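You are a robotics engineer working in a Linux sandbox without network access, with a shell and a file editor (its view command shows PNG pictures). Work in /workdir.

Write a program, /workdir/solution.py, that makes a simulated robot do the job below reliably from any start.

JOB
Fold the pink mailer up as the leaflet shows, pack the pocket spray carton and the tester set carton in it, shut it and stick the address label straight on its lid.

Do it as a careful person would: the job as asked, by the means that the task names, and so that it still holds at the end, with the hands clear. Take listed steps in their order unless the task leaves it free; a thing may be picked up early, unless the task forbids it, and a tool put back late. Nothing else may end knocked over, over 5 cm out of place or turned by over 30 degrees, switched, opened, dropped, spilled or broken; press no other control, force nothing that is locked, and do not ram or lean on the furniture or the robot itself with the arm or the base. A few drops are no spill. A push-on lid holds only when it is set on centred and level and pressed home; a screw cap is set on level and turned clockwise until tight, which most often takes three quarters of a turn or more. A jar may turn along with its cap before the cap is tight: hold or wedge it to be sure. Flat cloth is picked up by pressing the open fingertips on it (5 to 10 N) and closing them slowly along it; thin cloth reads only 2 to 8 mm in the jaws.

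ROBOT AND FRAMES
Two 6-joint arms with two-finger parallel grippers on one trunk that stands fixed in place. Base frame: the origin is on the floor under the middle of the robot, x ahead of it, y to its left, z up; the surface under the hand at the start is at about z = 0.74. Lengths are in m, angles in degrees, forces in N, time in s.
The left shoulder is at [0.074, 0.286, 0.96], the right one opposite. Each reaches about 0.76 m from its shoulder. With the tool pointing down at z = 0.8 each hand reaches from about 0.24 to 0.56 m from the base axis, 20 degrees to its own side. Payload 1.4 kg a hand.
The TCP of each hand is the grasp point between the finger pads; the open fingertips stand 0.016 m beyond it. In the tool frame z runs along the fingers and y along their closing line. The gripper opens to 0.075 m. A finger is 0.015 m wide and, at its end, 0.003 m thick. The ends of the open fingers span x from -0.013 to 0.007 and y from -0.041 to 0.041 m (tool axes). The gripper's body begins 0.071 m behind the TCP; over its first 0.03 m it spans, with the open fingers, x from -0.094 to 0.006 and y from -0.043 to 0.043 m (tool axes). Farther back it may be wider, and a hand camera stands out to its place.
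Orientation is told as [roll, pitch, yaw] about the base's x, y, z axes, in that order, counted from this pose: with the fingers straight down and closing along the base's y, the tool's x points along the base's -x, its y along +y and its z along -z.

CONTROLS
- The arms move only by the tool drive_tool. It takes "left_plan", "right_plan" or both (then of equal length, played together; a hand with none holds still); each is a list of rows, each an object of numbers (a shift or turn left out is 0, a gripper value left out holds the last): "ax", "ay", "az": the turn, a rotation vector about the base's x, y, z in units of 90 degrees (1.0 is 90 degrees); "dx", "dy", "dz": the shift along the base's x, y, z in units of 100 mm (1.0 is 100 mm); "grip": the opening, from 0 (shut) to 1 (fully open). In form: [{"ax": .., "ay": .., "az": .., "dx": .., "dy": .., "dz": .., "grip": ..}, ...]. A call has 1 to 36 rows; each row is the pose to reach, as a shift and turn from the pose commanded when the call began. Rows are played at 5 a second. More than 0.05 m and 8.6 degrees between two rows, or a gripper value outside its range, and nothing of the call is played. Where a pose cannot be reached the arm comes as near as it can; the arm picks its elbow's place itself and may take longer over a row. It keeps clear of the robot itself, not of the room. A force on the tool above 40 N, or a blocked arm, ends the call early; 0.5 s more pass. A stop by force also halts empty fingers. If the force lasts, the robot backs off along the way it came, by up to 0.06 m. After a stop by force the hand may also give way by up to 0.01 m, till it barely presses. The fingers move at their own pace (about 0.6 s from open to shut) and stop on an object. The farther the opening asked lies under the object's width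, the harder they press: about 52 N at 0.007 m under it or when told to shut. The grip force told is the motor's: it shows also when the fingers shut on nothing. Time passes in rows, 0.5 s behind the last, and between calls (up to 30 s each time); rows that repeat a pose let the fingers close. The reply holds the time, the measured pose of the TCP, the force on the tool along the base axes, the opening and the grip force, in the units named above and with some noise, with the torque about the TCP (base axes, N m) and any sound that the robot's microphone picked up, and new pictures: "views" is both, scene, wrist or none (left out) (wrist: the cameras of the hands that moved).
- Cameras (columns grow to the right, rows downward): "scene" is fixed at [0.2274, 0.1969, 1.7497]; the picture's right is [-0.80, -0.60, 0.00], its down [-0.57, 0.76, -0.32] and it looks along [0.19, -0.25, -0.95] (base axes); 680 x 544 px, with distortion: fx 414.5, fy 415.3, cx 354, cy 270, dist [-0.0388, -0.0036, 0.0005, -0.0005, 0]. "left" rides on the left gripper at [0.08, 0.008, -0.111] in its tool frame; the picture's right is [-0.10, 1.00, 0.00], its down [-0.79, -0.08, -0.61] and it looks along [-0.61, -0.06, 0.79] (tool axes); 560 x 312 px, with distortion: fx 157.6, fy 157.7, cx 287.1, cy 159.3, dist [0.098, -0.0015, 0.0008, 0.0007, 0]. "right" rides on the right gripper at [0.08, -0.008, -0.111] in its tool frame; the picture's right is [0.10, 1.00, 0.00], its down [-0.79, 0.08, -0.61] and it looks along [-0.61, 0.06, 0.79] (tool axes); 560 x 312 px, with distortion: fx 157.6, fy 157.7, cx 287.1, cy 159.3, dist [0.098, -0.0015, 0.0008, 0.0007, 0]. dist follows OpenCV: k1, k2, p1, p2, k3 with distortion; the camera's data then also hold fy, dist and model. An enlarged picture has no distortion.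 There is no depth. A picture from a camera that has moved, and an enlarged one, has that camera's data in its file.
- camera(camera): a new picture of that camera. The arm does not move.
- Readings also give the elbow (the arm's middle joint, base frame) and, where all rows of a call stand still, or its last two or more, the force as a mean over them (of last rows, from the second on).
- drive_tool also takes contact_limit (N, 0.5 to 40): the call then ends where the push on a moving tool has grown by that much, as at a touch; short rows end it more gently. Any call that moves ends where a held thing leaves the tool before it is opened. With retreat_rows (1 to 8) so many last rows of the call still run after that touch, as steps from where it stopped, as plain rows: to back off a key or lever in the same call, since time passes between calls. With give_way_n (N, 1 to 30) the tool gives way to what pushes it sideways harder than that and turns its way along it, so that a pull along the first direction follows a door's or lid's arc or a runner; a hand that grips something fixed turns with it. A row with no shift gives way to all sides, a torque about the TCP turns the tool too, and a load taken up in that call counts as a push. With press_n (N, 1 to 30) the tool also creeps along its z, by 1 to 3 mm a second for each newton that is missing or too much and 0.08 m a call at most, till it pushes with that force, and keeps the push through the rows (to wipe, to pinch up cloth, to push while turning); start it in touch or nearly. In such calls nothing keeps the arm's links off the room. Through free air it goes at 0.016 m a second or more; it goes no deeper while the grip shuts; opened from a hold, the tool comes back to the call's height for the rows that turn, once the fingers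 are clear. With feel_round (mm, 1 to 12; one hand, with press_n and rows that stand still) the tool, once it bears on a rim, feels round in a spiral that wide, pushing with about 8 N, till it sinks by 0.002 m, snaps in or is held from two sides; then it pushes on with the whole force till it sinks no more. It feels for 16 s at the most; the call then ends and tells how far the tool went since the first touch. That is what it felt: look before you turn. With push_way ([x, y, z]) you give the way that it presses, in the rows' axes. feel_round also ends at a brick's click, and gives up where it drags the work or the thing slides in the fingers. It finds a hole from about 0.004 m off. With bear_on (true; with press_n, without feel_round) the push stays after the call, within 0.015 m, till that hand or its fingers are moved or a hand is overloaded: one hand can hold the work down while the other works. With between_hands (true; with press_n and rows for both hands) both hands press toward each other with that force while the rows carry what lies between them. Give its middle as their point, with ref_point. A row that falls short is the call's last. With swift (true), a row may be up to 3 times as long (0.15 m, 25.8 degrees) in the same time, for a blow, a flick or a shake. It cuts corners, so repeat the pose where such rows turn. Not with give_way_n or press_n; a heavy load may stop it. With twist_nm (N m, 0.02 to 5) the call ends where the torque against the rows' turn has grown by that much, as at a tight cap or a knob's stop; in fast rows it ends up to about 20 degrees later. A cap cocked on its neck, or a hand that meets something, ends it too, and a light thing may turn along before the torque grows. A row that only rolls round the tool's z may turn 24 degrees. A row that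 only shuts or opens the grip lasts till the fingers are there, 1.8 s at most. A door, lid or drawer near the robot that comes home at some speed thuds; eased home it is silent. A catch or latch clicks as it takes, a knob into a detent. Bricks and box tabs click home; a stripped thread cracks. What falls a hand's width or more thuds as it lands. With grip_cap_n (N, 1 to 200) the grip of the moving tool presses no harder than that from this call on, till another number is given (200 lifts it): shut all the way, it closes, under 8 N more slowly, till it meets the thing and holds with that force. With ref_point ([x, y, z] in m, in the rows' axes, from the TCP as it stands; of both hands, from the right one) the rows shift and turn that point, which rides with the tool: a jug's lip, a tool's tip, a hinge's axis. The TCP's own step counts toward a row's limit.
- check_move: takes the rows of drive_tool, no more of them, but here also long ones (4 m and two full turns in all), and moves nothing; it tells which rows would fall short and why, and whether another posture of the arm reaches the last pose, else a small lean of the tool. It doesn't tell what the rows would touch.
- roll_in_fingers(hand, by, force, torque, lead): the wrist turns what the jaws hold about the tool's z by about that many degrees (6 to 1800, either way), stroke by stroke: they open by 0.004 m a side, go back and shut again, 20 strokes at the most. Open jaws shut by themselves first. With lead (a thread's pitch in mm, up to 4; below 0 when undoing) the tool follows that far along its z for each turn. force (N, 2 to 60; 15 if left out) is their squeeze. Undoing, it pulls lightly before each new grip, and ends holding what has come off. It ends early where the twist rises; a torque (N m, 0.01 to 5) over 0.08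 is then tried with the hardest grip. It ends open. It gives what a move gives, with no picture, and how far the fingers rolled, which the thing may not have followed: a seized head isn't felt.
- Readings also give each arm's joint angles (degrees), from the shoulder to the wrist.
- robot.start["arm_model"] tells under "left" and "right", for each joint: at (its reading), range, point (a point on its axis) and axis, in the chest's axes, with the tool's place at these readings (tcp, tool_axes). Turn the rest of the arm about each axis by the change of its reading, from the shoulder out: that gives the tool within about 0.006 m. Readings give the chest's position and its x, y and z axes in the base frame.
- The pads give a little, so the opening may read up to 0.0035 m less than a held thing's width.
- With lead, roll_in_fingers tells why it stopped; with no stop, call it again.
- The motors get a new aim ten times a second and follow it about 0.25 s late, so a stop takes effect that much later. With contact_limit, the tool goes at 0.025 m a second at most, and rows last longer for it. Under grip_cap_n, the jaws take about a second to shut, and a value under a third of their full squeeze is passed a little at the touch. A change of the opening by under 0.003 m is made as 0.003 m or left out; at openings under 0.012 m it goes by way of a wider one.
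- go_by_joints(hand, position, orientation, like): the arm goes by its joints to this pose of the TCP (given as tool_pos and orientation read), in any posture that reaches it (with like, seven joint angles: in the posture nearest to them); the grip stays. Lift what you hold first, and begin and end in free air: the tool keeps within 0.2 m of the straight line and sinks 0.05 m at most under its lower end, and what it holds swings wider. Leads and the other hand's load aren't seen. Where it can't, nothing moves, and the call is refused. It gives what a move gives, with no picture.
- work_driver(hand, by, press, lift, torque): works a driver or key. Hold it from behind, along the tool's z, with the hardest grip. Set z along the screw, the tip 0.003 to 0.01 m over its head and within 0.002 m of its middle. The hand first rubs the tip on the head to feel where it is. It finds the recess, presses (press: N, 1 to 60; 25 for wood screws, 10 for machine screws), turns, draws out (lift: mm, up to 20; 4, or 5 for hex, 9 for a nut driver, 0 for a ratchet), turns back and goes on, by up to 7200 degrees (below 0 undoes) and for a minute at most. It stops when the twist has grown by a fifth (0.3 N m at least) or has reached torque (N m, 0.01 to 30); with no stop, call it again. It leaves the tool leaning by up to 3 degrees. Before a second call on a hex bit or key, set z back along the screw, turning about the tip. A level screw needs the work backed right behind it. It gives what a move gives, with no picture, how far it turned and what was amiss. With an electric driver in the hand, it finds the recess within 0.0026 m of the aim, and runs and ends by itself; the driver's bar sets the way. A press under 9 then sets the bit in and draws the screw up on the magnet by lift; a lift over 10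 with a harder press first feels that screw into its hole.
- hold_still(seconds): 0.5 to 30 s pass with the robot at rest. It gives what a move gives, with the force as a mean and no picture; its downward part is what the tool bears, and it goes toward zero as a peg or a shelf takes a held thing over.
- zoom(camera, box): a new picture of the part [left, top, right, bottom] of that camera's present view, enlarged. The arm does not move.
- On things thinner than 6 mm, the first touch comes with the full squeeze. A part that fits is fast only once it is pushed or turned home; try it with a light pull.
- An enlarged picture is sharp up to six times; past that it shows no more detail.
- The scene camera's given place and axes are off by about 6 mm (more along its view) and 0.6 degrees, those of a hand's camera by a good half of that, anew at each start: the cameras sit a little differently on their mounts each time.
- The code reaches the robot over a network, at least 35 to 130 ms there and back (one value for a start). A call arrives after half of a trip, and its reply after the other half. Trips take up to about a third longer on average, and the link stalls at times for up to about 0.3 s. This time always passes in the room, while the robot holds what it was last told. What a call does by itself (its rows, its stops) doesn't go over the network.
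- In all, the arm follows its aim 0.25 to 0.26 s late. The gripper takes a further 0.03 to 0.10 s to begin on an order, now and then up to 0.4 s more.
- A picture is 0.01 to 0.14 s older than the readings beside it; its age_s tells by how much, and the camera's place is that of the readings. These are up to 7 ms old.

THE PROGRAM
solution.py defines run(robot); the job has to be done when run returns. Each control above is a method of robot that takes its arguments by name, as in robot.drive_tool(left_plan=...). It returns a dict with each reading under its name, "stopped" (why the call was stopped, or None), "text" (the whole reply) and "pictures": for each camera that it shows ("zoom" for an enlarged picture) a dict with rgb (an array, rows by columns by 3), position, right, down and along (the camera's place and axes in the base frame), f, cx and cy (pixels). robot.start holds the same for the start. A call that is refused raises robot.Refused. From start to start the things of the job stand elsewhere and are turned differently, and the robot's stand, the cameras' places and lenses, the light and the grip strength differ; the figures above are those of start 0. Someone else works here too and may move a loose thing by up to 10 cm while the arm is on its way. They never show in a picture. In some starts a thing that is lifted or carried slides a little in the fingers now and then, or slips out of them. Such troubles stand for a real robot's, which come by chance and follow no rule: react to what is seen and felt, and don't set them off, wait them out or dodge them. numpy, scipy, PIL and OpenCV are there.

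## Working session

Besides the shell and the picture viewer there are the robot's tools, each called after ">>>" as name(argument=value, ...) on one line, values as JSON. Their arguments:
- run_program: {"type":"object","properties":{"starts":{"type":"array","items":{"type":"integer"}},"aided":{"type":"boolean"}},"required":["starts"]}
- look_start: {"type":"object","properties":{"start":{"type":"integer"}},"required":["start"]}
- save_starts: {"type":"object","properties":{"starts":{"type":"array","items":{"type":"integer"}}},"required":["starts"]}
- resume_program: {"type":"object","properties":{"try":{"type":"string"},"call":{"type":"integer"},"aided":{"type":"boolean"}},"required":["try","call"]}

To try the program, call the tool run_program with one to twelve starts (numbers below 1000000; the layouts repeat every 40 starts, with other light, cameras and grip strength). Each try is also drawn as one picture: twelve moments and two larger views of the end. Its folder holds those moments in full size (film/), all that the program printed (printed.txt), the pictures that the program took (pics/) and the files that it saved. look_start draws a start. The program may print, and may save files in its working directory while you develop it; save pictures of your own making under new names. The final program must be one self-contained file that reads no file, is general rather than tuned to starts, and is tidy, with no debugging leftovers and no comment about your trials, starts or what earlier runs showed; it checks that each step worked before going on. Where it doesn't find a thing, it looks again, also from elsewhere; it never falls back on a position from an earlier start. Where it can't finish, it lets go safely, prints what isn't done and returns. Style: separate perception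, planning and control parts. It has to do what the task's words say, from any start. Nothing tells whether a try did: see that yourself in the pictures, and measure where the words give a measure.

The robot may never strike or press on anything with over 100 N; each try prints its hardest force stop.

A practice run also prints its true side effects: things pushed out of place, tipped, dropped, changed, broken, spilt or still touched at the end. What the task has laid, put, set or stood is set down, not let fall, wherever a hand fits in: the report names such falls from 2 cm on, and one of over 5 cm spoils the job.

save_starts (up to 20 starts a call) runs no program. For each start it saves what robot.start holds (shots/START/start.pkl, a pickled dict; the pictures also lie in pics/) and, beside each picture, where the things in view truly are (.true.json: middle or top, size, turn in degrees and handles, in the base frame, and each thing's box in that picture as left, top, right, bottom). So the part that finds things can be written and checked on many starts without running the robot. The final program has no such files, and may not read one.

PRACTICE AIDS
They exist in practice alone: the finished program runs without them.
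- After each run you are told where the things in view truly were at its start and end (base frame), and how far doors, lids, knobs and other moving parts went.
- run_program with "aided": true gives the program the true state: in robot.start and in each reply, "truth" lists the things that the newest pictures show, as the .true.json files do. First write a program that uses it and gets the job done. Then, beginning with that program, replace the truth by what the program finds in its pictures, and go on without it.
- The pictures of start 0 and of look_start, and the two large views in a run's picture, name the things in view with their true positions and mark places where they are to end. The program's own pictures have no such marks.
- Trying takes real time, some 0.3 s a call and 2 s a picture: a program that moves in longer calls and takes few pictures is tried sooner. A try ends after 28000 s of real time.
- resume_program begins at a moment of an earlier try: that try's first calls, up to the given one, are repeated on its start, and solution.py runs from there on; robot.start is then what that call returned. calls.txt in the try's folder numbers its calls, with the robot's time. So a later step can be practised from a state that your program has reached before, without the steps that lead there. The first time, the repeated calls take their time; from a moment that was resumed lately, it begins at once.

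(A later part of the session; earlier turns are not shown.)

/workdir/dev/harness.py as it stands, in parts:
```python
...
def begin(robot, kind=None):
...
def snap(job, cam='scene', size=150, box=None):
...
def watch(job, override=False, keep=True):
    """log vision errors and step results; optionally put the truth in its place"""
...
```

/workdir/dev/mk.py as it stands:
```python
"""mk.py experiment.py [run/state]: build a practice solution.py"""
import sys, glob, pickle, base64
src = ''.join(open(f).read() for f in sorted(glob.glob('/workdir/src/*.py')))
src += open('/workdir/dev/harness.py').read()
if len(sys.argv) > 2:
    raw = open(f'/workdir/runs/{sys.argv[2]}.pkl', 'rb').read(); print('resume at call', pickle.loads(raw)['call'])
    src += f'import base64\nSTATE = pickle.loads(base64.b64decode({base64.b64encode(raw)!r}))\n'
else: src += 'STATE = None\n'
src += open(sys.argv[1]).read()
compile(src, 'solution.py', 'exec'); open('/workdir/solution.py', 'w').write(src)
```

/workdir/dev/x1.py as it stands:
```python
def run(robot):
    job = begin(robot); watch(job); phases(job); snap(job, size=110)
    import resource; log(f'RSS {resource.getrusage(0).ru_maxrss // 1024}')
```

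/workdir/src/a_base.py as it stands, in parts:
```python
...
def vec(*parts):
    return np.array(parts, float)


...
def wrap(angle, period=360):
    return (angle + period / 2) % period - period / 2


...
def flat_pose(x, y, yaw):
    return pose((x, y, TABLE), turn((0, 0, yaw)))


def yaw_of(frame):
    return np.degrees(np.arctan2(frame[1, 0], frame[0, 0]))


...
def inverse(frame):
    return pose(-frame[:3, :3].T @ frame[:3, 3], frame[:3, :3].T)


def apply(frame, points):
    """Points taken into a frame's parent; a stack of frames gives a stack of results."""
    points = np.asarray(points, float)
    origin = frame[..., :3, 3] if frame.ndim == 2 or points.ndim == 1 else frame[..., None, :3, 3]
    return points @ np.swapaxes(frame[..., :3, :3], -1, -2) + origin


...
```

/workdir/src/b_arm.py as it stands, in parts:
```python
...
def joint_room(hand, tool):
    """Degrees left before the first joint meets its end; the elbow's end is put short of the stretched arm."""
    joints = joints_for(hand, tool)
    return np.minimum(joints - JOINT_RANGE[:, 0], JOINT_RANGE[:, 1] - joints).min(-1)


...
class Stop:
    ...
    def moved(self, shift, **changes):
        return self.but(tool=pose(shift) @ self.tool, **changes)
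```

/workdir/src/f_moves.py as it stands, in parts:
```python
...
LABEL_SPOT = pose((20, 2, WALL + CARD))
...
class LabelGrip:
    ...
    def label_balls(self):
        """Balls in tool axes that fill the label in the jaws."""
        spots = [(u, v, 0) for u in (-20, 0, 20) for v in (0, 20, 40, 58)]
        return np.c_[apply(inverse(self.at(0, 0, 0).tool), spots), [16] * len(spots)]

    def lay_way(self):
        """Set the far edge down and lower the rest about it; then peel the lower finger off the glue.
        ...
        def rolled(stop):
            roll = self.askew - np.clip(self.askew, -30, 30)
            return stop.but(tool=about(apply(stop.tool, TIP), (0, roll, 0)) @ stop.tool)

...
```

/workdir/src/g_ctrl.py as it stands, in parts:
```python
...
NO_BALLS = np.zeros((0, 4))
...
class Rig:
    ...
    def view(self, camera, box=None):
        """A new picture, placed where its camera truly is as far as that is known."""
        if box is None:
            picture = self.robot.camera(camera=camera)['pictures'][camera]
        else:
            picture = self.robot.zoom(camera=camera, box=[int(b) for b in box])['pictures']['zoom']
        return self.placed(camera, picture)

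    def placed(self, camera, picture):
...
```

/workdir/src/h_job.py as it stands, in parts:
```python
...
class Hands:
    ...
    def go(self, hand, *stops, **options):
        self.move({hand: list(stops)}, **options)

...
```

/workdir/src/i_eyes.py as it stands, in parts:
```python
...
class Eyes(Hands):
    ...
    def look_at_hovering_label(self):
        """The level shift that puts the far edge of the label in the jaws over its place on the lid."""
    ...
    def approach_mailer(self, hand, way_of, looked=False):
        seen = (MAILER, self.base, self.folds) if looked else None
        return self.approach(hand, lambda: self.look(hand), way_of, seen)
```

View /tmp/m.png

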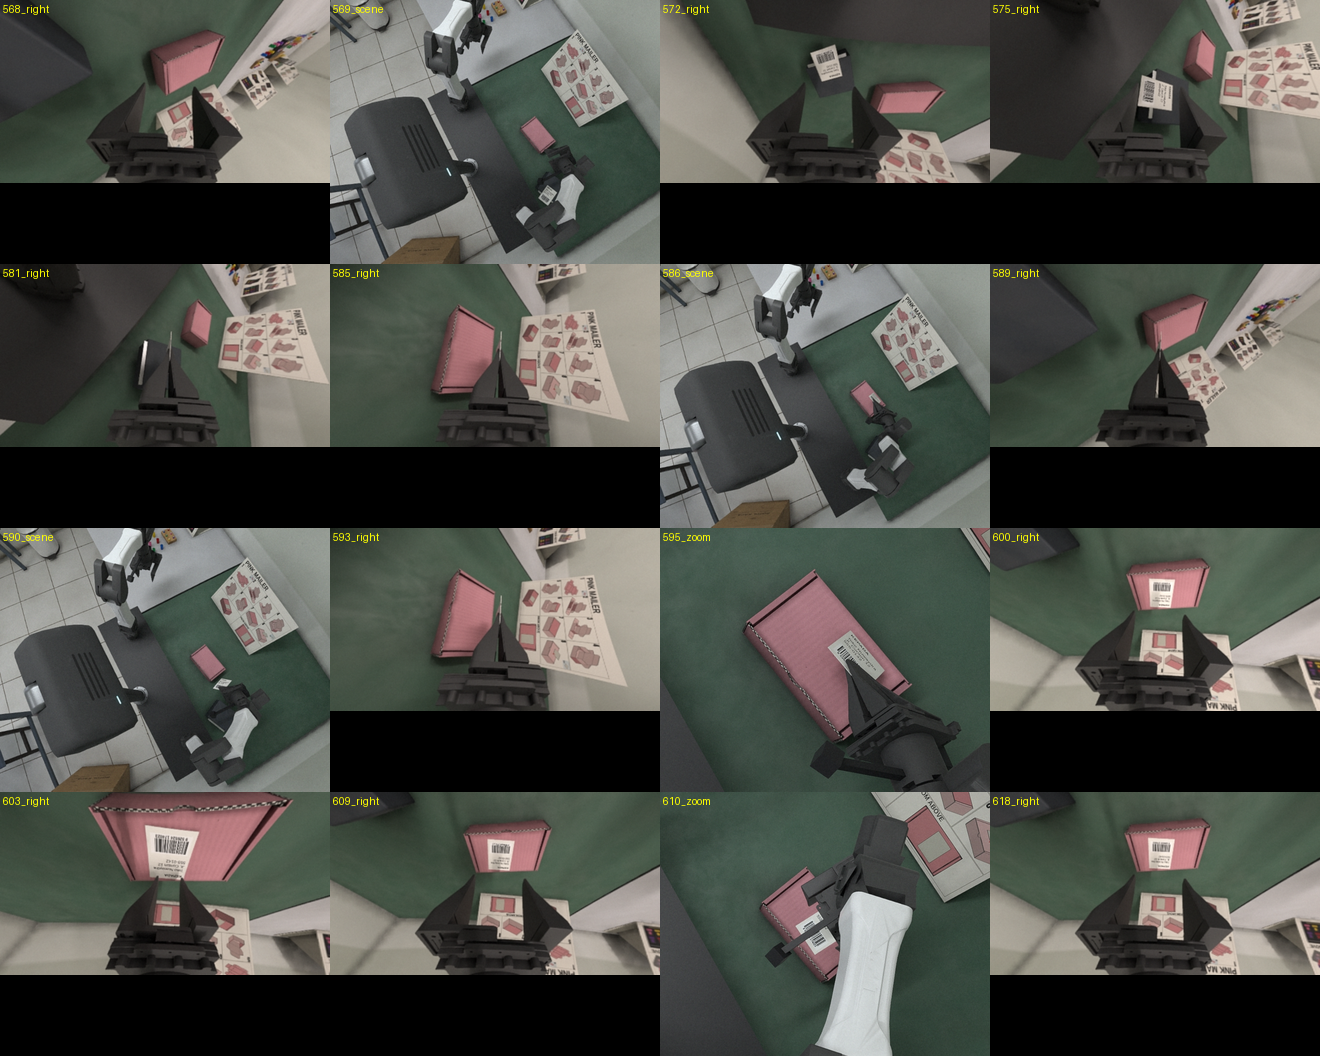

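```bash
cd /workdir; cat > dev/x4.py <<'E'
def run(robot):
    job = begin(robot); watch(job); OPT['verbose'] = True
    def show(tag):
        job.rig.view('scene'); job.rig.view('right'); t = SEEN['address label']; m = SEEN['pink mailer']; b = flat_pose(m['centre'][0] * 1000, m['centre'][1] * 1000, m['yaw'])
        print(tag, apply(inverse(b), vec(*t['centre']) * 1000).round(), round(wrap(t['yaw'] - yaw_of(b))), t.get('tilt'), t['foot_top_z'], 'lag', (inverse(b)[:3, :3] @ arm.lag).round(), 'j', round(joint_room('right', arm.reading)))
    arm, way = job.rig['right'], [stop.placed(LABEL_SPOT) for stop in job.label_grip.lay_way()]
    arm.cargo = job.label_grip.label_balls()
    hover, *rest = job.approach_mailer('right', lambda: way, True)
    arm.cargo = NO_BALLS
    job.go('right', hover); show('hover')
    shift = job.look_at_hovering_label(); print('shift', inverse(job.base)[:3, :3] @ shift)
    for k, stop in enumerate([hover, *rest]):
        job.go('right', stop.moved(shift)); show(k)
        if k in (3, 4, 5, 6, 7, 9): snap(job, size=80)
E
python dev/mk.py dev/x4.py 210_start204/s23
```

```text
resume at call 549
```

>>> resume_program(try="210_start204", call=549, aided=true)

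```text
start 204: the program ran to its end; ended at 1090 s after 62 calls; force stops 1, the hardest at 40 N; side effects: none; picture: runs/212_start204/film.png
truly, at the start (base frame, m): pink mailer middle [0.289, 0.006, 0.741], turned -83.0 degrees; pocket spray carton middle [0.242, 0.289, 0.749], turned -132.0 degrees; pink mailer inside top [0.293, 0.006, 0.742], turned -83.0 degrees; tester set carton middle [0.52, 0.275, 0.748], turned 1.0 degrees; address label middle [0.23, -0.312, 0.815], turned -67.0 degrees; pink mailer left inner wall middle [0.266, 0.184, 0.741], turned to 0.0 degrees (shut 90.0, open 0.0); pink mailer left wall top middle [0.27, 0.153, 0.741], turned to -0.0 degrees (shut 90.0, open 0.0); pink mailer right outer wall middle [0.303, -0.11, 0.741], turned to -0.0 degrees (shut 90.0, open 0.0); pink mailer right wall top middle [0.307, -0.142, 0.741], turned to -0.0 degrees (shut 90.0, open 0.0); pink mailer left back ear middle [0.354, 0.121, 0.741], turned to 0.0 degrees (shut 90.0, open 0.0); pink mailer left outer wall middle [0.274, 0.121, 0.741], turned to -0.0 degrees (shut 90.0, open 0.0); pink mailer right inner wall middle [0.311, -0.173, 0.741], turned to -0.0 degrees (shut 90.0, open 0.0); pink mailer right back ear middle [0.38, -0.09, 0.741], turned to 0.0 degrees (shut 90.0, open 0.0); pink mailer right front ear middle [0.224, -0.11, 0.741], turned to -0.0 degrees (shut 90.0, open 0.0); pink mailer left lid wing middle [0.436, 0.124, 0.741], turned to 0.0 degrees (shut 90.0, open 0.0); label feeder middle [0.27, -0.295, 0.777], turned -67.0 degrees
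truly, at the end (base frame, m): pink mailer middle [0.359, -0.017, 0.741], turned -80.0 degrees; pocket spray carton middle [0.371, -0.012, 0.751], turned 101.0 degrees; pink mailer inside top [0.362, -0.016, 0.742], turned -80.0 degrees; tester set carton middle [0.367, -0.009, 0.769], turned -79.0 degrees; address label middle [0.365, -0.031, 0.8], turned -83.0 degrees; pink mailer lid middle [0.359, -0.017, 0.798], turned to 91.5 degrees (shut 90.0, open 0.0); pink mailer right wall top middle [0.373, -0.1, 0.799], turned to 95.3 degrees (shut 90.0, open 0.0); pink mailer front wall middle [0.308, -0.026, 0.77], turned to 89.4 degrees (shut 90.0, open 0.0); pink mailer tuck flap middle [0.31, -0.025, 0.769], turned to 88.1 degrees (shut 90.0, open 0.0); pink mailer right lid wing middle [0.372, -0.091, 0.776], turned to 95.3 degrees (shut 90.0, open 0.0); pink mailer right front ear middle [0.344, -0.105, 0.769], turned to 89.4 degrees (shut 90.0, open 0.0); pink mailer right inner wall middle [0.372, -0.097, 0.771], turned to 83.9 degrees (shut 90.0, open 0.0); pink mailer right outer wall middle [0.373, -0.103, 0.771], turned to 89.6 degrees (shut 90.0, open 0.0); pink mailer back wall middle [0.409, -0.008, 0.771], turned to 91.0 degrees (shut 90.0, open 0.0); pink mailer right back ear middle [0.401, -0.095, 0.769], turned to 89.5 degrees (shut 90.0, open 0.0); pink mailer left wall top middle [0.344, 0.066, 0.8], turned to 83.3 degrees (shut 90.0, open 0.0)
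truly, parts that move: pink mailer left inner wall turns from 90 (shut) to 0 (open) degrees: 0 at the start, 0 to 110.1 on the way, 96 at the end; pink mailer left wall top turns from 90 (shut) to 0 (open) degrees: -0 at the start, -0 to 99.3 on the way, 83.3 at the end; pink mailer right outer wall turns from 90 (shut) to 0 (open) degrees: -0 at the start, -0.3 to 90.2 on the way, 89.6 at the end; pink mailer right wall top turns from 90 (shut) to 0 (open) degrees: -0 at the start, -0.1 to 95.6 on the way, 95.3 at the end; pink mailer left back ear turns from 90 (shut) to 0 (open) degrees: 0 at the start, -10.2 to 146.9 on the way, 89.5 at the end; pink mailer left outer wall turns from 90 (shut) to 0 (open) degrees: -0 at the start, -0 to 90.4 on the way, 89.6 at the end; pink mailer right inner wall turns from 90 (shut) to 0 (open) degrees: -0 at the start, -0 to 108.9 on the way, 83.9 at the end; pink mailer right back ear turns from 90 (shut) to 0 (open) degrees: 0 at the start, -10.2 to 145.4 on the way, 89.5 at the end
hover [ 24.   7. 109.] 1 52 [0.817, 0.88] lag [-0. -2. -2.] j 20
shift [-5.7  8.3  0. ]
0 [ 21.  15. 109.] 1 51 [0.817, 0.88] lag [-1. -1. -1.] j 19
1 [21. 15. 95.] 1 52 [0.804, 0.867] lag [-1. -0. -1.] j 19
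2 [21. 12. 88.] 1 43 [0.801, 0.856] lag [-1. -2. -2.] j 19
3 [21.  8. 81.] 1 29 [0.801, 0.842] lag [-1. -2. -3.] j 19
4 [21.  6. 77.] 0 23 [0.798, 0.836] lag [-0. -1.  1.] j 31
5 [20.  6. 75.] 0 23 [0.798, 0.832] lag [ 0. -2. -3.] j 31
6 [15.  7. 73.] 5 17 [0.801, 0.825] lag [ 0. -1.  2.] j 31
7 [14.  7. 74.] 2 17 [0.8, 0.829] lag [ 0. -0.  0.] j 20
8 [16. 10. 69.] -3 2 [0.798, 0.82] lag [ 2. -1. -1.] j 9
9 [16. 10. 69.] -3 3 [0.798, 0.82] lag [ 2. -2. -4.] j 9
10 [15.  3. 60.] -3 3 [0.798, 0.801] lag [ 3. -8. -3.] j 9
11 [15.  3. 60.] -3 3 [0.798, 0.801] lag [ 1. -7. -3.] j 9
12 [15.  3. 60.] -3 3 [0.798, 0.801] lag [0. 1. 2.] j 8
```

```bash
cd /workdir; sed -i 's/np.clip(self.askew, -30, 30)/np.clip(self.askew, -36, 36)/' src/f_moves.py; python dev/mk.py dev/x1.py
```

```text
(no output)
```

>>> run_program(starts=[228,268,227,229,230,233,235,201,208,213,216,224], aided=true)

```text
start 228: the program ran to its end; ended at 1099 s after 595 calls; force stops 0; side effects: none; picture: runs/213_start228/film.png
truly, at the start (base frame, m): pink mailer middle [0.465, -0.128, 0.741], turned -104.0 degrees; pocket spray carton middle [0.349, 0.185, 0.749], turned 156.0 degrees; pink mailer inside top [0.469, -0.129, 0.742], turned -104.0 degrees; tester set carton middle [0.565, 0.138, 0.748], turned 167.0 degrees; address label middle [0.372, -0.464, 0.815], turned -72.0 degrees; pink mailer right front ear middle [0.362, -0.212, 0.741], turned to -0.0 degrees (shut 90.0, open 0.0); pink mailer right wall top middle [0.428, -0.272, 0.741], turned to -0.0 degrees (shut 90.0, open 0.0); pink mailer right inner wall middle [0.42, -0.303, 0.741], turned to -0.0 degrees (shut 90.0, open 0.0); pink mailer right outer wall middle [0.436, -0.241, 0.741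], turned to -0.0 degrees (shut 90.0, open 0.0); pink mailer front wall middle [0.387, -0.108, 0.741], turned to 0.0 degrees (shut 90.0, open 0.0); pink mailer left front ear middle [0.415, -0.006, 0.741], turned to -0.0 degrees (shut 90.0, open 0.0); label feeder middle [0.413, -0.451, 0.777], turned -72.0 degrees; pink mailer right back ear middle [0.515, -0.251, 0.741], turned to 0.0 degrees (shut 90.0, open 0.0); pink mailer left outer wall middle [0.494, -0.015, 0.741], turned to -0.0 degrees (shut 90.0, open 0.0); pink mailer left wall top middle [0.502, 0.016, 0.741], turned to -0.0 degrees (shut 90.0, open 0.0); pink mailer left inner wall middle [0.51, 0.046, 0.741], turned to -0.0 degrees (shut 90.0, open 0.0)
truly, at the end (base frame, m): pink mailer middle [0.361, -0.009, 0.741], turned -82.0 degrees; address label middle [0.367, -0.029, 0.799], turned -83.0 degrees; label feeder middle [0.413, -0.451, 0.777], turned -72.0 degrees; pink mailer right wall top middle [0.373, -0.093, 0.799], turned to 95.4 degrees (shut 90.0, open 0.0); pink mailer right front ear middle [0.344, -0.097, 0.769], turned to 89.4 degrees (shut 90.0, open 0.0); pink mailer right outer wall middle [0.373, -0.095, 0.771], turned to 89.6 degrees (shut 90.0, open 0.0); pink mailer right inner wall middle [0.372, -0.089, 0.771], turned to 83.9 degrees (shut 90.0, open 0.0); pink mailer right lid wing middle [0.372, -0.081, 0.776], turned to 101.7 degrees (shut 90.0, open 0.0)
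truly, parts that move: pink mailer right front ear turns from 90 (shut) to 0 (open) degrees: -0 at the start, -27.7 to 140.5 on the way, 89.4 at the end; pink mailer right wall top turns from 90 (shut) to 0 (open) degrees: -0 at the start, -0 to 95.5 on the way, 95.4 at the end; pink mailer right inner wall turns from 90 (shut) to 0 (open) degrees: -0 at the start, -0 to 111.1 on the way, 83.9 at the end; pink mailer right outer wall turns from 90 (shut) to 0 (open) degrees: -0 at the start, -0.2 to 90.4 on the way, 89.6 at the end; pink mailer front wall turns from 90 (shut) to 0 (open) degrees: 0 at the start, 0 to 148.4 on the way, 89.4 at the end; pink mailer left front ear turns from 90 (shut) to 0 (open) degrees: -0 at the start, -27.7 to 137.9 on the way, 89.4 at the end; pink mailer right back ear turns from 90 (shut) to 0 (open) degrees: 0 at the start, -7.5 to 153.9 on the way, 89.5 at the end; pink mailer left outer wall turns from 90 (shut) to 0 (open) degrees: -0 at the start, -0.1 to 90.4 on the way, 89.5 at the end
END t=1099 i+84 t+95 t-86 sp(1,7,-179)z11 te(3,6,-179)z29 la(21,3,-1)z59

start 268: the program ran to its end; ended at 1079 s after 578 calls; force stops 0; side effects: none; picture: runs/213_start268/film.png
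truly, at the start (base frame, m): pink mailer middle [0.465, -0.128, 0.741], turned -104.0 degrees; pocket spray carton middle [0.349, 0.185, 0.749], turned 156.0 degrees; pink mailer inside top [0.469, -0.129, 0.742], turned -104.0 degrees; tester set carton middle [0.565, 0.138, 0.748], turned 167.0 degrees; address label middle [0.372, -0.464, 0.815], turned -72.0 degrees; pink mailer right front ear middle [0.362, -0.212, 0.741], turned to -0.0 degrees (shut 90.0, open 0.0); pink mailer right outer wall middle [0.436, -0.241, 0.741], turned to -0.0 degrees (shut 90.0, open 0.0); pink mailer right wall top middle [0.428, -0.272, 0.741], turned to -0.0 degrees (shut 90.0, open 0.0); pink mailer right inner wall middle [0.42, -0.303, 0.741], turned to -0.0 degrees (shut 90.0, open 0.0); pink mailer left front ear middle [0.415, -0.006, 0.741], turned to -0.0 degrees (shut 90.0, open 0.0); pink mailer front wall middle [0.387, -0.108, 0.741], turned to 0.0 degrees (shut 90.0, open 0.0); pink mailer right back ear middle [0.515, -0.251, 0.741], turned to 0.0 degrees (shut 90.0, open 0.0); pink mailer left inner wall middle [0.51, 0.046, 0.741], turned to -0.0 degrees (shut 90.0, open 0.0); pink mailer left wall top middle [0.502, 0.016, 0.741], turned to -0.0 degrees (shut 90.0, open 0.0); pink mailer left outer wall middle [0.494, -0.015, 0.741], turned to -0.0 degrees (shut 90.0, open 0.0); label feeder middle [0.413, -0.451, 0.777], turned -72.0 degrees
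truly, at the end (base frame, m): pink mailer middle [0.371, -0.011, 0.741], turned -82.0 degrees; address label middle [0.376, -0.031, 0.799], turned -81.0 degrees; label feeder middle [0.413, -0.451, 0.777], turned -72.0 degrees; pink mailer right wall top middle [0.383, -0.095, 0.8], turned to 93.3 degrees (shut 90.0, open 0.0); pink mailer right front ear middle [0.354, -0.099, 0.769], turned to 89.4 degrees (shut 90.0, open 0.0); pink mailer right outer wall middle [0.383, -0.098, 0.771], turned to 89.5 degrees (shut 90.0, open 0.0); pink mailer right inner wall middle [0.382, -0.091, 0.771], turned to 86.0 degrees (shut 90.0, open 0.0); pink mailer right lid wing middle [0.382, -0.083, 0.777], turned to 102.1 degrees (shut 90.0, open 0.0)
truly, parts that move: pink mailer right front ear turns from 90 (shut) to 0 (open) degrees: -0 at the start, -22.4 to 139.2 on the way, 89.4 at the end; pink mailer right outer wall turns from 90 (shut) to 0 (open) degrees: -0 at the start, -0.2 to 90.1 on the way, 89.5 at the end; pink mailer right wall top turns from 90 (shut) to 0 (open) degrees: -0 at the start, -0 to 93.6 on the way, 93.3 at the end; pink mailer right inner wall turns from 90 (shut) to 0 (open) degrees: -0 at the start, -0 to 110.6 on the way, 86 at the end; pink mailer left front ear turns from 90 (shut) to 0 (open) degrees: -0 at the start, -22.4 to 138.5 on the way, 89.4 at the end; pink mailer front wall turns from 90 (shut) to 0 (open) degrees: 0 at the start, 0 to 145.7 on the way, 89.4 at the end; pink mailer right back ear turns from 90 (shut) to 0 (open) degrees: 0 at the start, -5.7 to 151.9 on the way, 89.5 at the end; pink mailer left inner wall turns from 90 (shut) to 0 (open) degrees: -0 at the start, -0 to 108.7 on the way, 95 at the end
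END t=1078 i-95 t-84 sp(-3,15,179)z11 te(-4,8,180)z29 la(17,6,-0)z59

start 227: the program ran to its end; ended at 1074 s after 556 calls; force stops 0; side effects: none; picture: runs/213_start227/film.png
truly, at the start (base frame, m): pink mailer middle [0.302, 0.029, 0.741], turned -91.0 degrees; pocket spray carton middle [0.359, 0.295, 0.749], turned -60.0 degrees; pink mailer inside top [0.306, 0.029, 0.742], turned -91.0 degrees; tester set carton middle [0.491, 0.245, 0.748], turned 108.0 degrees; address label middle [0.411, -0.364, 0.815], turned -61.0 degrees; pink mailer left wall top middle [0.304, 0.178, 0.741], turned to -0.0 degrees (shut 90.0, open 0.0); pink mailer left outer wall middle [0.303, 0.146, 0.741], turned to -0.0 degrees (shut 90.0, open 0.0); pink mailer left inner wall middle [0.304, 0.209, 0.741], turned to -0.0 degrees (shut 90.0, open 0.0); pink mailer right front ear middle [0.221, -0.076, 0.741], turned to -0.0 degrees (shut 90.0, open 0.0); pink mailer right outer wall middle [0.3, -0.087, 0.741], turned to -0.0 degrees (shut 90.0, open 0.0); pink mailer right wall top middle [0.3, -0.119, 0.741], turned to -0.0 degrees (shut 90.0, open 0.0); pink mailer left front ear middle [0.224, 0.137, 0.741], turned to -0.0 degrees (shut 90.0, open 0.0); pink mailer right inner wall middle [0.299, -0.151, 0.741], turned to -0.0 degrees (shut 90.0, open 0.0); pink mailer left back ear middle [0.382, 0.135, 0.741], turned to 0.0 degrees (shut 90.0, open 0.0); pink mailer right back ear middle [0.379, -0.078, 0.741], turned to 0.0 degrees (shut 90.0, open 0.0); pink mailer front wall middle [0.222, 0.03, 0.741], turned to -0.0 degrees (shut 90.0, open 0.0)
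truly, at the end (base frame, m): pink mailer middle [0.358, -0.008, 0.741], turned -85.0 degrees; address label middle [0.36, -0.026, 0.799], turned -85.0 degrees; label feeder middle [0.449, -0.343, 0.777], turned -61.0 degrees; pink mailer right wall top middle [0.366, -0.092, 0.8], turned to 93.0 degrees (shut 90.0, open 0.0); pink mailer right front ear middle [0.337, -0.094, 0.769], turned to 89.4 degrees (shut 90.0, open 0.0); pink mailer right outer wall middle [0.366, -0.095, 0.771], turned to 89.5 degrees (shut 90.0, open 0.0); pink mailer right inner wall middle [0.365, -0.088, 0.771], turned to 86.3 degrees (shut 90.0, open 0.0); pink mailer right lid wing middle [0.365, -0.08, 0.776], turned to 101.8 degrees (shut 90.0, open 0.0)
truly, parts that move: pink mailer left wall top turns from 90 (shut) to 0 (open) degrees: -0 at the start, -0 to 99.3 on the way, 83.7 at the end; pink mailer left outer wall turns from 90 (shut) to 0 (open) degrees: -0 at the start, -0 to 90 on the way, 89.6 at the end; pink mailer left inner wall turns from 90 (shut) to 0 (open) degrees: -0 at the start, -0 to 112.1 on the way, 95.6 at the end; pink mailer right front ear turns from 90 (shut) to 0 (open) degrees: -0 at the start, -19.8 to 137.8 on the way, 89.4 at the end; pink mailer right outer wall turns from 90 (shut) to 0 (open) degrees: -0 at the start, -0.1 to 90.4 on the way, 89.5 at the end; pink mailer right wall top turns from 90 (shut) to 0 (open) degrees: -0 at the start, -0 to 95.4 on the way, 93 at the end; pink mailer left front ear turns from 90 (shut) to 0 (open) degrees: -0 at the start, -19.8 to 139.7 on the way, 89.4 at the end; pink mailer right inner wall turns from 90 (shut) to 0 (open) degrees: -0 at the start, -0 to 109.9 on the way, 86.3 at the end
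END t=1074 i-96 t-84 sp(-2,15,-177)z11 te(-3,15,-176)z29 la(18,0,-0)z59

start 229: the program ran to its end; ended at 1121 s after 559 calls; force stops 0; side effects: none; picture: runs/213_start229/film.png
truly, at the start (base frame, m): pink mailer middle [0.468, -0.038, 0.741], turned -117.0 degrees; pocket spray carton middle [0.527, 0.278, 0.749], turned 60.0 degrees; pink mailer inside top [0.471, -0.04, 0.742], turned -117.0 degrees; tester set carton middle [0.343, 0.198, 0.748], turned -106.0 degrees; address label middle [0.342, -0.363, 0.815], turned -86.0 degrees; pink mailer right front ear middle [0.349, -0.097, 0.741], turned to -0.0 degrees (shut 90.0, open 0.0); pink mailer right outer wall middle [0.415, -0.142, 0.741], turned to -0.0 degrees (shut 90.0, open 0.0); pink mailer right wall top middle [0.4, -0.17, 0.741], turned to -0.0 degrees (shut 90.0, open 0.0); pink mailer right inner wall middle [0.386, -0.198, 0.741], turned to -0.0 degrees (shut 90.0, open 0.0); pink mailer front wall middle [0.396, -0.002, 0.741], turned to 0.0 degrees (shut 90.0, open 0.0); pink mailer right back ear middle [0.489, -0.169, 0.741], turned to 0.0 degrees (shut 90.0, open 0.0); pink mailer left front ear middle [0.446, 0.093, 0.741], turned to -0.0 degrees (shut 90.0, open 0.0); pink mailer back wall middle [0.539, -0.075, 0.741], turned to -0.0 degrees (shut 90.0, open 0.0); label feeder middle [0.385, -0.361, 0.777], turned -86.0 degrees; pink mailer left outer wall middle [0.521, 0.066, 0.741], turned to -0.0 degrees (shut 90.0, open 0.0); pink mailer right lid wing middle [0.565, -0.199, 0.741], turned to 0.0 degrees (shut 90.0, open 0.0)
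truly, at the end (base frame, m): address label middle [0.399, -0.024, 0.799], turned -96.0 degrees; label feeder middle [0.385, -0.361, 0.777], turned -86.0 degrees
truly, parts that move: pink mailer right front ear turns from 90 (shut) to 0 (open) degrees: -0 at the start, -19.5 to 139.4 on the way, 89.4 at the end; pink mailer right outer wall turns from 90 (shut) to 0 (open) degrees: -0 at the start, -0.1 to 90.4 on the way, 89.5 at the end; pink mailer right wall top turns from 90 (shut) to 0 (open) degrees: -0 at the start, -0.4 to 91.4 on the way, 89.3 at the end; pink mailer right inner wall turns from 90 (shut) to 0 (open) degrees: -0 at the start, -0 to 109.7 on the way, 90 at the end; pink mailer front wall turns from 90 (shut) to 0 (open) degrees: 0 at the start, 0 to 144.7 on the way, 89.3 at the end; pink mailer right back ear turns from 90 (shut) to 0 (open) degrees: 0 at the start, -7.7 to 144.2 on the way, 89.5 at the end; pink mailer left front ear turns from 90 (shut) to 0 (open) degrees: -0 at the start, -19.5 to 137.5 on the way, 89.4 at the end; pink mailer back wall turns from 90 (shut) to 0 (open) degrees: -0 at the start, -0.2 to 139.9 on the way, 91.1 at the end
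END t=1121 t-86 sp(-6,18,2)z11 te(-8,11,-177)z29 la(21,-1,-0)z59

start 230: the program ran to its end; ended at 1098 s after 588 calls; force stops 0; side effects: none; picture: runs/213_start230/film.png
truly, at the start (base frame, m): pink mailer middle [0.412, -0.054, 0.741], turned -71.0 degrees; pocket spray carton middle [0.57, 0.224, 0.749], turned -11.0 degrees; pink mailer inside top [0.415, -0.053, 0.742], turned -71.0 degrees; tester set carton middle [0.423, 0.218, 0.748], turned -119.0 degrees; address label middle [0.564, -0.316, 0.815], turned -128.0 degrees; pink mailer front wall middle [0.336, -0.08, 0.741], turned to 0.0 degrees (shut 90.0, open 0.0); pink mailer right front ear middle [0.371, -0.181, 0.741], turned to -0.0 degrees (shut 90.0, open 0.0); pink mailer right outer wall middle [0.449, -0.165, 0.741], turned to -0.0 degrees (shut 90.0, open 0.0); pink mailer right wall top middle [0.459, -0.195, 0.741], turned to -0.0 degrees (shut 90.0, open 0.0); pink mailer left front ear middle [0.303, 0.021, 0.741], turned to -0.0 degrees (shut 90.0, open 0.0); pink mailer right inner wall middle [0.469, -0.225, 0.741], turned to -0.0 degrees (shut 90.0, open 0.0); pink mailer left outer wall middle [0.374, 0.056, 0.741], turned to -0.0 degrees (shut 90.0, open 0.0); pink mailer right back ear middle [0.52, -0.13, 0.741], turned to 0.0 degrees (shut 90.0, open 0.0); pink mailer back wall middle [0.488, -0.029, 0.741], turned to -0.0 degrees (shut 90.0, open 0.0); pink mailer left wall top middle [0.364, 0.086, 0.741], turned to -0.0 degrees (shut 90.0, open 0.0); pink mailer left back ear middle [0.452, 0.072, 0.741], turned to 0.0 degrees (shut 90.0, open 0.0)
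truly, at the end (base frame, m): address label middle [0.416, -0.005, 0.8], turned -106.0 degrees; label feeder middle [0.598, -0.343, 0.777], turned -128.0 degrees; pink mailer right wall top middle [0.386, -0.077, 0.799], turned to 95.4 degrees (shut 90.0, open 0.0)
truly, parts that move: pink mailer front wall turns from 90 (shut) to 0 (open) degrees: 0 at the start, 0 to 142.4 on the way, 89.4 at the end; pink mailer right front ear turns from 90 (shut) to 0 (open) degrees: -0 at the start, -12.8 to 139.7 on the way, 89.4 at the end; pink mailer right outer wall turns from 90 (shut) to 0 (open) degrees: -0 at the start, -0 to 90.3 on the way, 89.6 at the end; pink mailer right wall top turns from 90 (shut) to 0 (open) degrees: -0 at the start, -0 to 95.6 on the way, 95.4 at the end; pink mailer left front ear turns from 90 (shut) to 0 (open) degrees: -0 at the start, -12.8 to 144.4 on the way, 89.4 at the end; pink mailer right inner wall turns from 90 (shut) to 0 (open) degrees: -0 at the start, -0 to 109.3 on the way, 83.9 at the end; pink mailer left outer wall turns from 90 (shut) to 0 (open) degrees: -0 at the start, -0 to 90.4 on the way, 89.6 at the end; pink mailer right back ear turns from 90 (shut) to 0 (open) degrees: 0 at the start, -8 to 146.1 on the way, 89.5 at the end
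FAIL take_label: the label is still on the feeder r<-1,0,-1 w+90/101> la<7,1,-0> MOVED la<7,1,-0> 
FAIL press_label: the label does not lie straight on the lid la<-1,2,0> on(12,31,-16) la<-1,1,3> on(12,31,-14) 
FAIL press_label: the label does not lie straight on the lid CLEAR@563(the label does not lie straight on the lid) la<-2,-0,3> on(13,31,-14) la<-1,2,-0> on(13,31,-17) 
GAVE UP in step 25: the label does not lie straight on the lid
END t=1098 i+84 i-96 t+95 t-84 sp(0,14,0)z11 te(2,1,180)z29 la(13,31,-17)z60

start 233: the program ran to its end; ended at 1149 s after 562 calls; force stops 0; side effects: none; picture: runs/213_start233/film.png
truly, at the start (base frame, m): pink mailer middle [0.363, 0.03, 0.741], turned -92.0 degrees; pocket spray carton middle [0.437, 0.344, 0.749], turned -29.0 degrees; pink mailer inside top [0.367, 0.03, 0.742], turned -92.0 degrees; tester set carton middle [0.592, 0.186, 0.748], turned 152.0 degrees; address label middle [0.566, -0.275, 0.815], turned -116.0 degrees; pink mailer right wall top middle [0.359, -0.118, 0.741], turned to -0.0 degrees (shut 90.0, open 0.0); pink mailer right outer wall middle [0.36, -0.086, 0.741], turned to -0.0 degrees (shut 90.0, open 0.0); pink mailer right front ear middle [0.281, -0.074, 0.741], turned to -0.0 degrees (shut 90.0, open 0.0); pink mailer right inner wall middle [0.358, -0.15, 0.741], turned to -0.0 degrees (shut 90.0, open 0.0); pink mailer right back ear middle [0.439, -0.078, 0.741], turned to 0.0 degrees (shut 90.0, open 0.0); pink mailer front wall middle [0.283, 0.033, 0.741], turned to -0.0 degrees (shut 90.0, open 0.0); pink mailer back wall middle [0.444, 0.028, 0.741], turned to -0.0 degrees (shut 90.0, open 0.0); pink mailer left inner wall middle [0.368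, 0.21, 0.741], turned to 0.0 degrees (shut 90.0, open 0.0); pink mailer left wall top middle [0.367, 0.179, 0.741], turned to -0.0 degrees (shut 90.0, open 0.0); pink mailer right lid wing middle [0.52, -0.073, 0.741], turned to 0.0 degrees (shut 90.0, open 0.0); pink mailer left outer wall middle [0.366, 0.147, 0.741], turned to -0.0 degrees (shut 90.0, open 0.0)
truly, at the end (base frame, m): pink mailer middle [0.41, 0.007, 0.741], turned -92.0 degrees; address label middle [0.425, -0.013, 0.8], turned -91.0 degrees; label feeder middle [0.605, -0.293, 0.777], turned -116.0 degrees
truly, parts that move: pink mailer right wall top turns from 90 (shut) to 0 (open) degrees: -0 at the start, -0 to 96.1 on the way, 92.1 at the end; pink mailer right outer wall turns from 90 (shut) to 0 (open) degrees: -0 at the start, -0.1 to 90.4 on the way, 89.5 at the end; pink mailer right front ear turns from 90 (shut) to 0 (open) degrees: -0 at the start, -16.1 to 141.6 on the way, 89.4 at the end; pink mailer right inner wall turns from 90 (shut) to 0 (open) degrees: -0 at the start, -0.1 to 109.3 on the way, 87.2 at the end; pink mailer right back ear turns from 90 (shut) to 0 (open) degrees: 0 at the start, -5.6 to 144.6 on the way, 89.5 at the end; pink mailer front wall turns from 90 (shut) to 0 (open) degrees: -0 at the start, -0 to 143.6 on the way, 89.4 at the end; pink mailer back wall turns from 90 (shut) to 0 (open) degrees: -0 at the start, -0.2 to 138.8 on the way, 91 at the end; pink mailer left inner wall turns from 90 (shut) to 0 (open) degrees: 0 at the start, 0 to 107.1 on the way, 94.9 at the end
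FAIL press_label: the label does not lie straight on the lid la<1,1,-0> on(20,15,1) la<1,0,-0> on(20,15,0) 
FAIL press_label: the label does not lie straight on the lid CLEAR@537(the label does not lie straight on the lid) la<-0,-1,0> on(20,15,1) la<1,1,-0> on(20,15,0) 
GAVE UP in step 25: the label does not lie straight on the lid
END t=1149 i-95 t-84 sp(3,13,0)z11 te(-1,5,-179)z29 la(19,15,1)z60

start 235: the program ran to its end; ended at 1064 s after 565 calls; force stops 0; side effects: none; picture: runs/213_start235/film.png
truly, at the start (base frame, m): pink mailer middle [0.313, -0.035, 0.741], turned -116.0 degrees; pocket spray carton middle [0.263, 0.187, 0.749], turned -31.0 degrees; pink mailer inside top [0.316, -0.037, 0.742], turned -116.0 degrees; tester set carton middle [0.558, 0.204, 0.748], turned -35.0 degrees; address label middle [0.356, -0.425, 0.815], turned -106.0 degrees; pink mailer left front ear middle [0.289, 0.095, 0.741], turned to -0.0 degrees (shut 90.0, open 0.0); pink mailer right back ear middle [0.337, -0.166, 0.741], turned to 0.0 degrees (shut 90.0, open 0.0); pink mailer left outer wall middle [0.364, 0.069, 0.741], turned to -0.0 degrees (shut 90.0, open 0.0); pink mailer left wall top middle [0.378, 0.098, 0.741], turned to -0.0 degrees (shut 90.0, open 0.0); pink mailer left inner wall middle [0.392, 0.126, 0.741], turned to -0.0 degrees (shut 90.0, open 0.0); pink mailer right lid wing middle [0.413, -0.195, 0.741], turned to 0.0 degrees (shut 90.0, open 0.0); pink mailer right wall top middle [0.247, -0.169, 0.741], turned to -0.0 degrees (shut 90.0, open 0.0); pink mailer right outer wall middle [0.261, -0.14, 0.741], turned to -0.0 degrees (shut 90.0, open 0.0); pink mailer right inner wall middle [0.233, -0.197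, 0.741], turned to -0.0 degrees (shut 90.0, open 0.0); pink mailer front wall middle [0.241, 0.0, 0.741], turned to 0.0 degrees (shut 90.0, open 0.0); pink mailer left back ear middle [0.431, 0.025, 0.741], turned to 0.0 degrees (shut 90.0, open 0.0)
truly, at the end (base frame, m): pink mailer middle [0.404, 0.004, 0.741], turned -94.0 degrees; address label middle [0.404, -0.016, 0.799], turned -95.0 degrees; label feeder middle [0.397, -0.437, 0.777], turned -106.0 degrees; pink mailer left wall top middle [0.41, 0.088, 0.8], turned to 85.9 degrees (shut 90.0, open 0.0); pink mailer right wall top middle [0.398, -0.081, 0.799], turned to 95.3 degrees (shut 90.0, open 0.0)
truly, parts that move: pink mailer left front ear turns from 90 (shut) to 0 (open) degrees: -0 at the start, -18 to 138.3 on the way, 89.4 at the end; pink mailer right back ear turns from 90 (shut) to 0 (open) degrees: 0 at the start, -6.7 to 154 on the way, 89.5 at the end; pink mailer left outer wall turns from 90 (shut) to 0 (open) degrees: -0 at the start, -0 to 90.4 on the way, 89.5 at the end; pink mailer left wall top turns from 90 (shut) to 0 (open) degrees: -0 at the start, -0 to 100 on the way, 85.9 at the end; pink mailer left inner wall turns from 90 (shut) to 0 (open) degrees: -0 at the start, -0 to 110.8 on the way, 93.4 at the end; pink mailer right lid wing turns from 90 (shut) to 0 (open) degrees: 0 at the start, 0 to 172 on the way, 102.1 at the end; pink mailer right wall top turns from 90 (shut) to 0 (open) degrees: -0 at the start, -0 to 97.5 on the way, 95.3 at the end; pink mailer right outer wall turns from 90 (shut) to 0 (open) degrees: -0 at the start, -0 to 89.8 on the way, 89.6 at the end
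END t=1064 i+84 t+95 t-86 sp(-1,20,0)z11 te(-5,6,1)z29 la(20,1,-1)z59

start 201: the program ran to its end; ended at 1167 s after 609 calls; force stops 0; side effects: none; picture: runs/213_start201/film.png
truly, at the start (base frame, m): pink mailer middle [0.49, -0.077, 0.741], turned -66.0 degrees; pocket spray carton middle [0.435, 0.255, 0.749], turned 137.0 degrees; pink mailer inside top [0.493, -0.076, 0.742], turned -66.0 degrees; tester set carton middle [0.613, 0.194, 0.748], turned -76.0 degrees; address label middle [0.49, -0.405, 0.815], turned -56.0 degrees; pink mailer left inner wall middle [0.416, 0.087, 0.741], turned to -0.0 degrees (shut 90.0, open 0.0); pink mailer left wall top middle [0.429, 0.058, 0.741], turned to -0.0 degrees (shut 90.0, open 0.0); pink mailer right front ear middle [0.462, -0.207, 0.741], turned to -0.0 degrees (shut 90.0, open 0.0); pink mailer front wall middle [0.417, -0.11, 0.741], turned to 0.0 degrees (shut 90.0, open 0.0); pink mailer left front ear middle [0.374, -0.013, 0.741], turned to -0.0 degrees (shut 90.0, open 0.0); pink mailer left outer wall middle [0.442, 0.029, 0.741], turned to -0.0 degrees (shut 90.0, open 0.0); pink mailer right outer wall middle [0.538, -0.183, 0.741], turned to -0.0 degrees (shut 90.0, open 0.0); pink mailer left back ear middle [0.518, 0.052, 0.741], turned to 0.0 degrees (shut 90.0, open 0.0); pink mailer right wall top middle [0.551, -0.213, 0.741], turned to -0.0 degrees (shut 90.0, open 0.0); label feeder middle [0.526, -0.381, 0.777], turned -56.0 degrees; pink mailer right inner wall middle [0.564, -0.241, 0.741], turned to -0.0 degrees (shut 90.0, open 0.0)
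truly, at the end (base frame, m): pink mailer middle [0.394, -0.084, 0.741], turned -86.0 degrees; pink mailer inside top [0.398, -0.084, 0.742], turned -86.0 degrees; address label middle [0.397, -0.104, 0.799], turned -86.0 degrees; label feeder middle [0.526, -0.381, 0.777], turned -56.0 degrees; pink mailer right wall top middle [0.4, -0.168, 0.8], turned to 89.2 degrees (shut 90.0, open 0.0); pink mailer right front ear middle [0.371, -0.17, 0.769], turned to 89.4 degrees (shut 90.0, open 0.0); pink mailer right outer wall middle [0.4, -0.171, 0.771], turned to 89.5 degrees (shut 90.0, open 0.0); pink mailer right inner wall middle [0.4, -0.165, 0.771], turned to 90.1 degrees (shut 90.0, open 0.0); pink mailer right lid wing middle [0.4, -0.156, 0.776], turned to 101.9 degrees (shut 90.0, open 0.0); pink mailer front wall middle [0.343, -0.088, 0.77], turned to 89.4 degrees (shut 90.0, open 0.0); pink mailer tuck flap middle [0.345, -0.087, 0.769], turned to 88.1 degrees (shut 90.0, open 0.0); pink mailer lid middle [0.394, -0.084, 0.798], turned to 91.5 degrees (shut 90.0, open 0.0)
truly, parts that move: pink mailer left inner wall turns from 90 (shut) to 0 (open) degrees: -0 at the start, -0 to 109.4 on the way, 83.8 at the end; pink mailer left wall top turns from 90 (shut) to 0 (open) degrees: -0 at the start, -0.1 to 95.6 on the way, 95.5 at the end; pink mailer right front ear turns from 90 (shut) to 0 (open) degrees: -0 at the start, -13.1 to 136.2 on the way, 89.4 at the end; pink mailer front wall turns from 90 (shut) to 0 (open) degrees: 0 at the start, 0 to 142.5 on the way, 89.4 at the end; pink mailer left front ear turns from 90 (shut) to 0 (open) degrees: -0 at the start, -13.1 to 136.2 on the way, 89.4 at the end; pink mailer left outer wall turns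 from 90 (shut) to 0 (open) degrees: -0 at the start, -0.5 to 90.2 on the way, 89.6 at the end; pink mailer right outer wall turns from 90 (shut) to 0 (open) degrees: -0 at the start, -0 to 89.9 on the way, 89.5 at the end; pink mailer left back ear turns from 90 (shut) to 0 (open) degrees: 0 at the start, -4.5 to 145 on the way, 89.4 at the end
FAIL pack tester: the tester carton cannot be reached l<-3,-1,0> te<-4,-3,0> MOVED te<-4,-3,0> 
FAIL pack tester: the tester carton cannot be reached CLEAR@414(the tester carton cannot be reached) l<-2,-2,-0> te<-4,-3,0> MOVED te<-3,-3,0> 
END t=1166 i-84 t-96 sp(-0,14,179)z11 te(1,1,-1)z29 la(20,2,-0)z59

start 208: the program ran to its end; ended at 1071 s after 548 calls; force stops 0; side effects: none; picture: runs/213_start208/film.png
truly, at the start (base frame, m): pink mailer middle [0.373, -0.042, 0.741], turned -104.0 degrees; pocket spray carton middle [0.312, 0.27, 0.749], turned -3.0 degrees; pink mailer inside top [0.377, -0.043, 0.742], turned -104.0 degrees; tester set carton middle [0.465, 0.223, 0.748], turned -25.0 degrees; address label middle [0.395, -0.377, 0.815], turned -66.0 degrees; pink mailer right outer wall middle [0.345, -0.156, 0.741], turned to -0.0 degrees (shut 90.0, open 0.0); pink mailer right wall top middle [0.337, -0.187, 0.741], turned to -0.0 degrees (shut 90.0, open 0.0); pink mailer right inner wall middle [0.33, -0.217, 0.741], turned to -0.0 degrees (shut 90.0, open 0.0); pink mailer right back ear middle [0.424, -0.165, 0.741], turned to 0.0 degrees (shut 90.0, open 0.0); pink mailer left front ear middle [0.321, 0.08, 0.741], turned to -0.0 degrees (shut 90.0, open 0.0); pink mailer right front ear middle [0.271, -0.127, 0.741], turned to -0.0 degrees (shut 90.0, open 0.0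); pink mailer left inner wall middle [0.415, 0.132, 0.741], turned to -0.0 degrees (shut 90.0, open 0.0); pink mailer left wall top middle [0.408, 0.102, 0.741], turned to -0.0 degrees (shut 90.0, open 0.0); pink mailer left outer wall middle [0.4, 0.071, 0.741], turned to -0.0 degrees (shut 90.0, open 0.0); pink mailer back wall middle [0.451, -0.062, 0.741], turned to -0.0 degrees (shut 90.0, open 0.0); pink mailer right lid wing middle [0.505, -0.176, 0.741], turned to 0.0 degrees (shut 90.0, open 0.0)
truly, at the end (base frame, m): pink mailer middle [0.355, -0.021, 0.741], turned -86.0 degrees; address label middle [0.356, -0.041, 0.799], turned -85.0 degrees; label feeder middle [0.435, -0.36, 0.777], turned -66.0 degrees; pink mailer right wall top middle [0.361, -0.105, 0.8], turned to 93.3 degrees (shut 90.0, open 0.0); pink mailer right front ear middle [0.332, -0.107, 0.769], turned to 89.4 degrees (shut 90.0, open 0.0); pink mailer right outer wall middle [0.362, -0.108, 0.771], turned to 89.5 degrees (shut 90.0, open 0.0); pink mailer right inner wall middle [0.361, -0.102, 0.771], turned to 86.0 degrees (shut 90.0, open 0.0); pink mailer right lid wing middle [0.361, -0.095, 0.776], turned to 97.9 degrees (shut 90.0, open 0.0); pink mailer left wall top middle [0.349, 0.064, 0.8], turned to 84.0 degrees (shut 90.0, open 0.0)
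truly, parts that move: pink mailer right outer wall turns from 90 (shut) to 0 (open) degrees: -0 at the start, -0.1 to 89.9 on the way, 89.5 at the end; pink mailer right wall top turns from 90 (shut) to 0 (open) degrees: -0 at the start, -0 to 94.1 on the way, 93.3 at the end; pink mailer right inner wall turns from 90 (shut) to 0 (open) degrees: -0 at the start, -0.1 to 110.1 on the way, 86 at the end; pink mailer right back ear turns from 90 (shut) to 0 (open) degrees: 0 at the start, -5.3 to 140.6 on the way, 89.5 at the end; pink mailer left front ear turns from 90 (shut) to 0 (open) degrees: -0 at the start, -18.2 to 139.3 on the way, 89.4 at the end; pink mailer right front ear turns from 90 (shut) to 0 (open) degrees: -0 at the start, -18.2 to 138.9 on the way, 89.4 at the end; pink mailer left inner wall turns from 90 (shut) to 0 (open) degrees: -0 at the start, -0 to 108.7 on the way, 95.3 at the end; pink mailer left wall top turns from 90 (shut) to 0 (open) degrees: -0 at the start, -0.1 to 96.7 on the way, 84 at the end
END t=1071 i-95 t-84 sp(-2,12,2)z11 te(2,9,-178)z29 la(20,-0,1)z59

start 213: the program ran to its end; ended at 1030 s after 523 calls; force stops 0; side effects: none; picture: runs/213_start213/film.png
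truly, at the start (base frame, m): pink mailer middle [0.424, -0.044, 0.741], turned 36.0 degrees; pocket spray carton middle [0.455, 0.36, 0.749], turned 97.0 degrees; pink mailer inside top [0.422, -0.041, 0.742], turned 36.0 degrees; tester set carton middle [0.633, 0.167, 0.748], turned 99.0 degrees; address label middle [0.468, -0.279, 0.815], turned -56.0 degrees; pink mailer left wall top middle [0.304, -0.132, 0.741], turned to -0.0 degrees (shut 90.0, open 0.0); pink mailer left inner wall middle [0.279, -0.15, 0.741], turned to -0.0 degrees (shut 90.0, open 0.0); pink mailer left outer wall middle [0.33, -0.113, 0.741], turned to -0.0 degrees (shut 90.0, open 0.0); pink mailer left front ear middle [0.385, -0.17, 0.741], turned to -0.0 degrees (shut 90.0, open 0.0); pink mailer left back ear middle [0.292, -0.043, 0.741], turned to 0.0 degrees (shut 90.0, open 0.0); pink mailer tuck flap middle [0.285, 0.146, 0.741], turned to -0.0 degrees (shut 90.0, open 0.0); pink mailer lid middle [0.33, 0.085, 0.741], turned to -0.0 degrees (shut 90.0, open 0.0); pink mailer front wall middle [0.472, -0.108, 0.741], turned to 0.0 degrees (shut 90.0, open 0.0); pink mailer left lid wing middle [0.25, 0.027, 0.741], turned to 0.0 degrees (shut 90.0, open 0.0); pink mailer back wall middle [0.376, 0.021, 0.741], turned to -0.0 degrees (shut 90.0, open 0.0); pink mailer right lid wing middle [0.409, 0.144, 0.741], turned to 0.0 degrees (shut 90.0, open 0.0)
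truly, at the end (base frame, m): pink mailer middle [0.381, -0.019, 0.741], turned -82.0 degrees; address label middle [0.385, -0.038, 0.799], turned -82.0 degrees; label feeder middle [0.504, -0.255, 0.777], turned -56.0 degrees; pink mailer right wall top middle [0.392, -0.102, 0.8], turned to 92.9 degrees (shut 90.0, open 0.0); pink mailer right front ear middle [0.364, -0.106, 0.769], turned to 89.4 degrees (shut 90.0, open 0.0); pink mailer right outer wall middle [0.393, -0.105, 0.771], turned to 89.5 degrees (shut 90.0, open 0.0); pink mailer right inner wall middle [0.392, -0.099, 0.771], turned to 86.4 degrees (shut 90.0, open 0.0); pink mailer right lid wing middle [0.392, -0.094, 0.776], turned to 93.0 degrees (shut 90.0, open 0.0)
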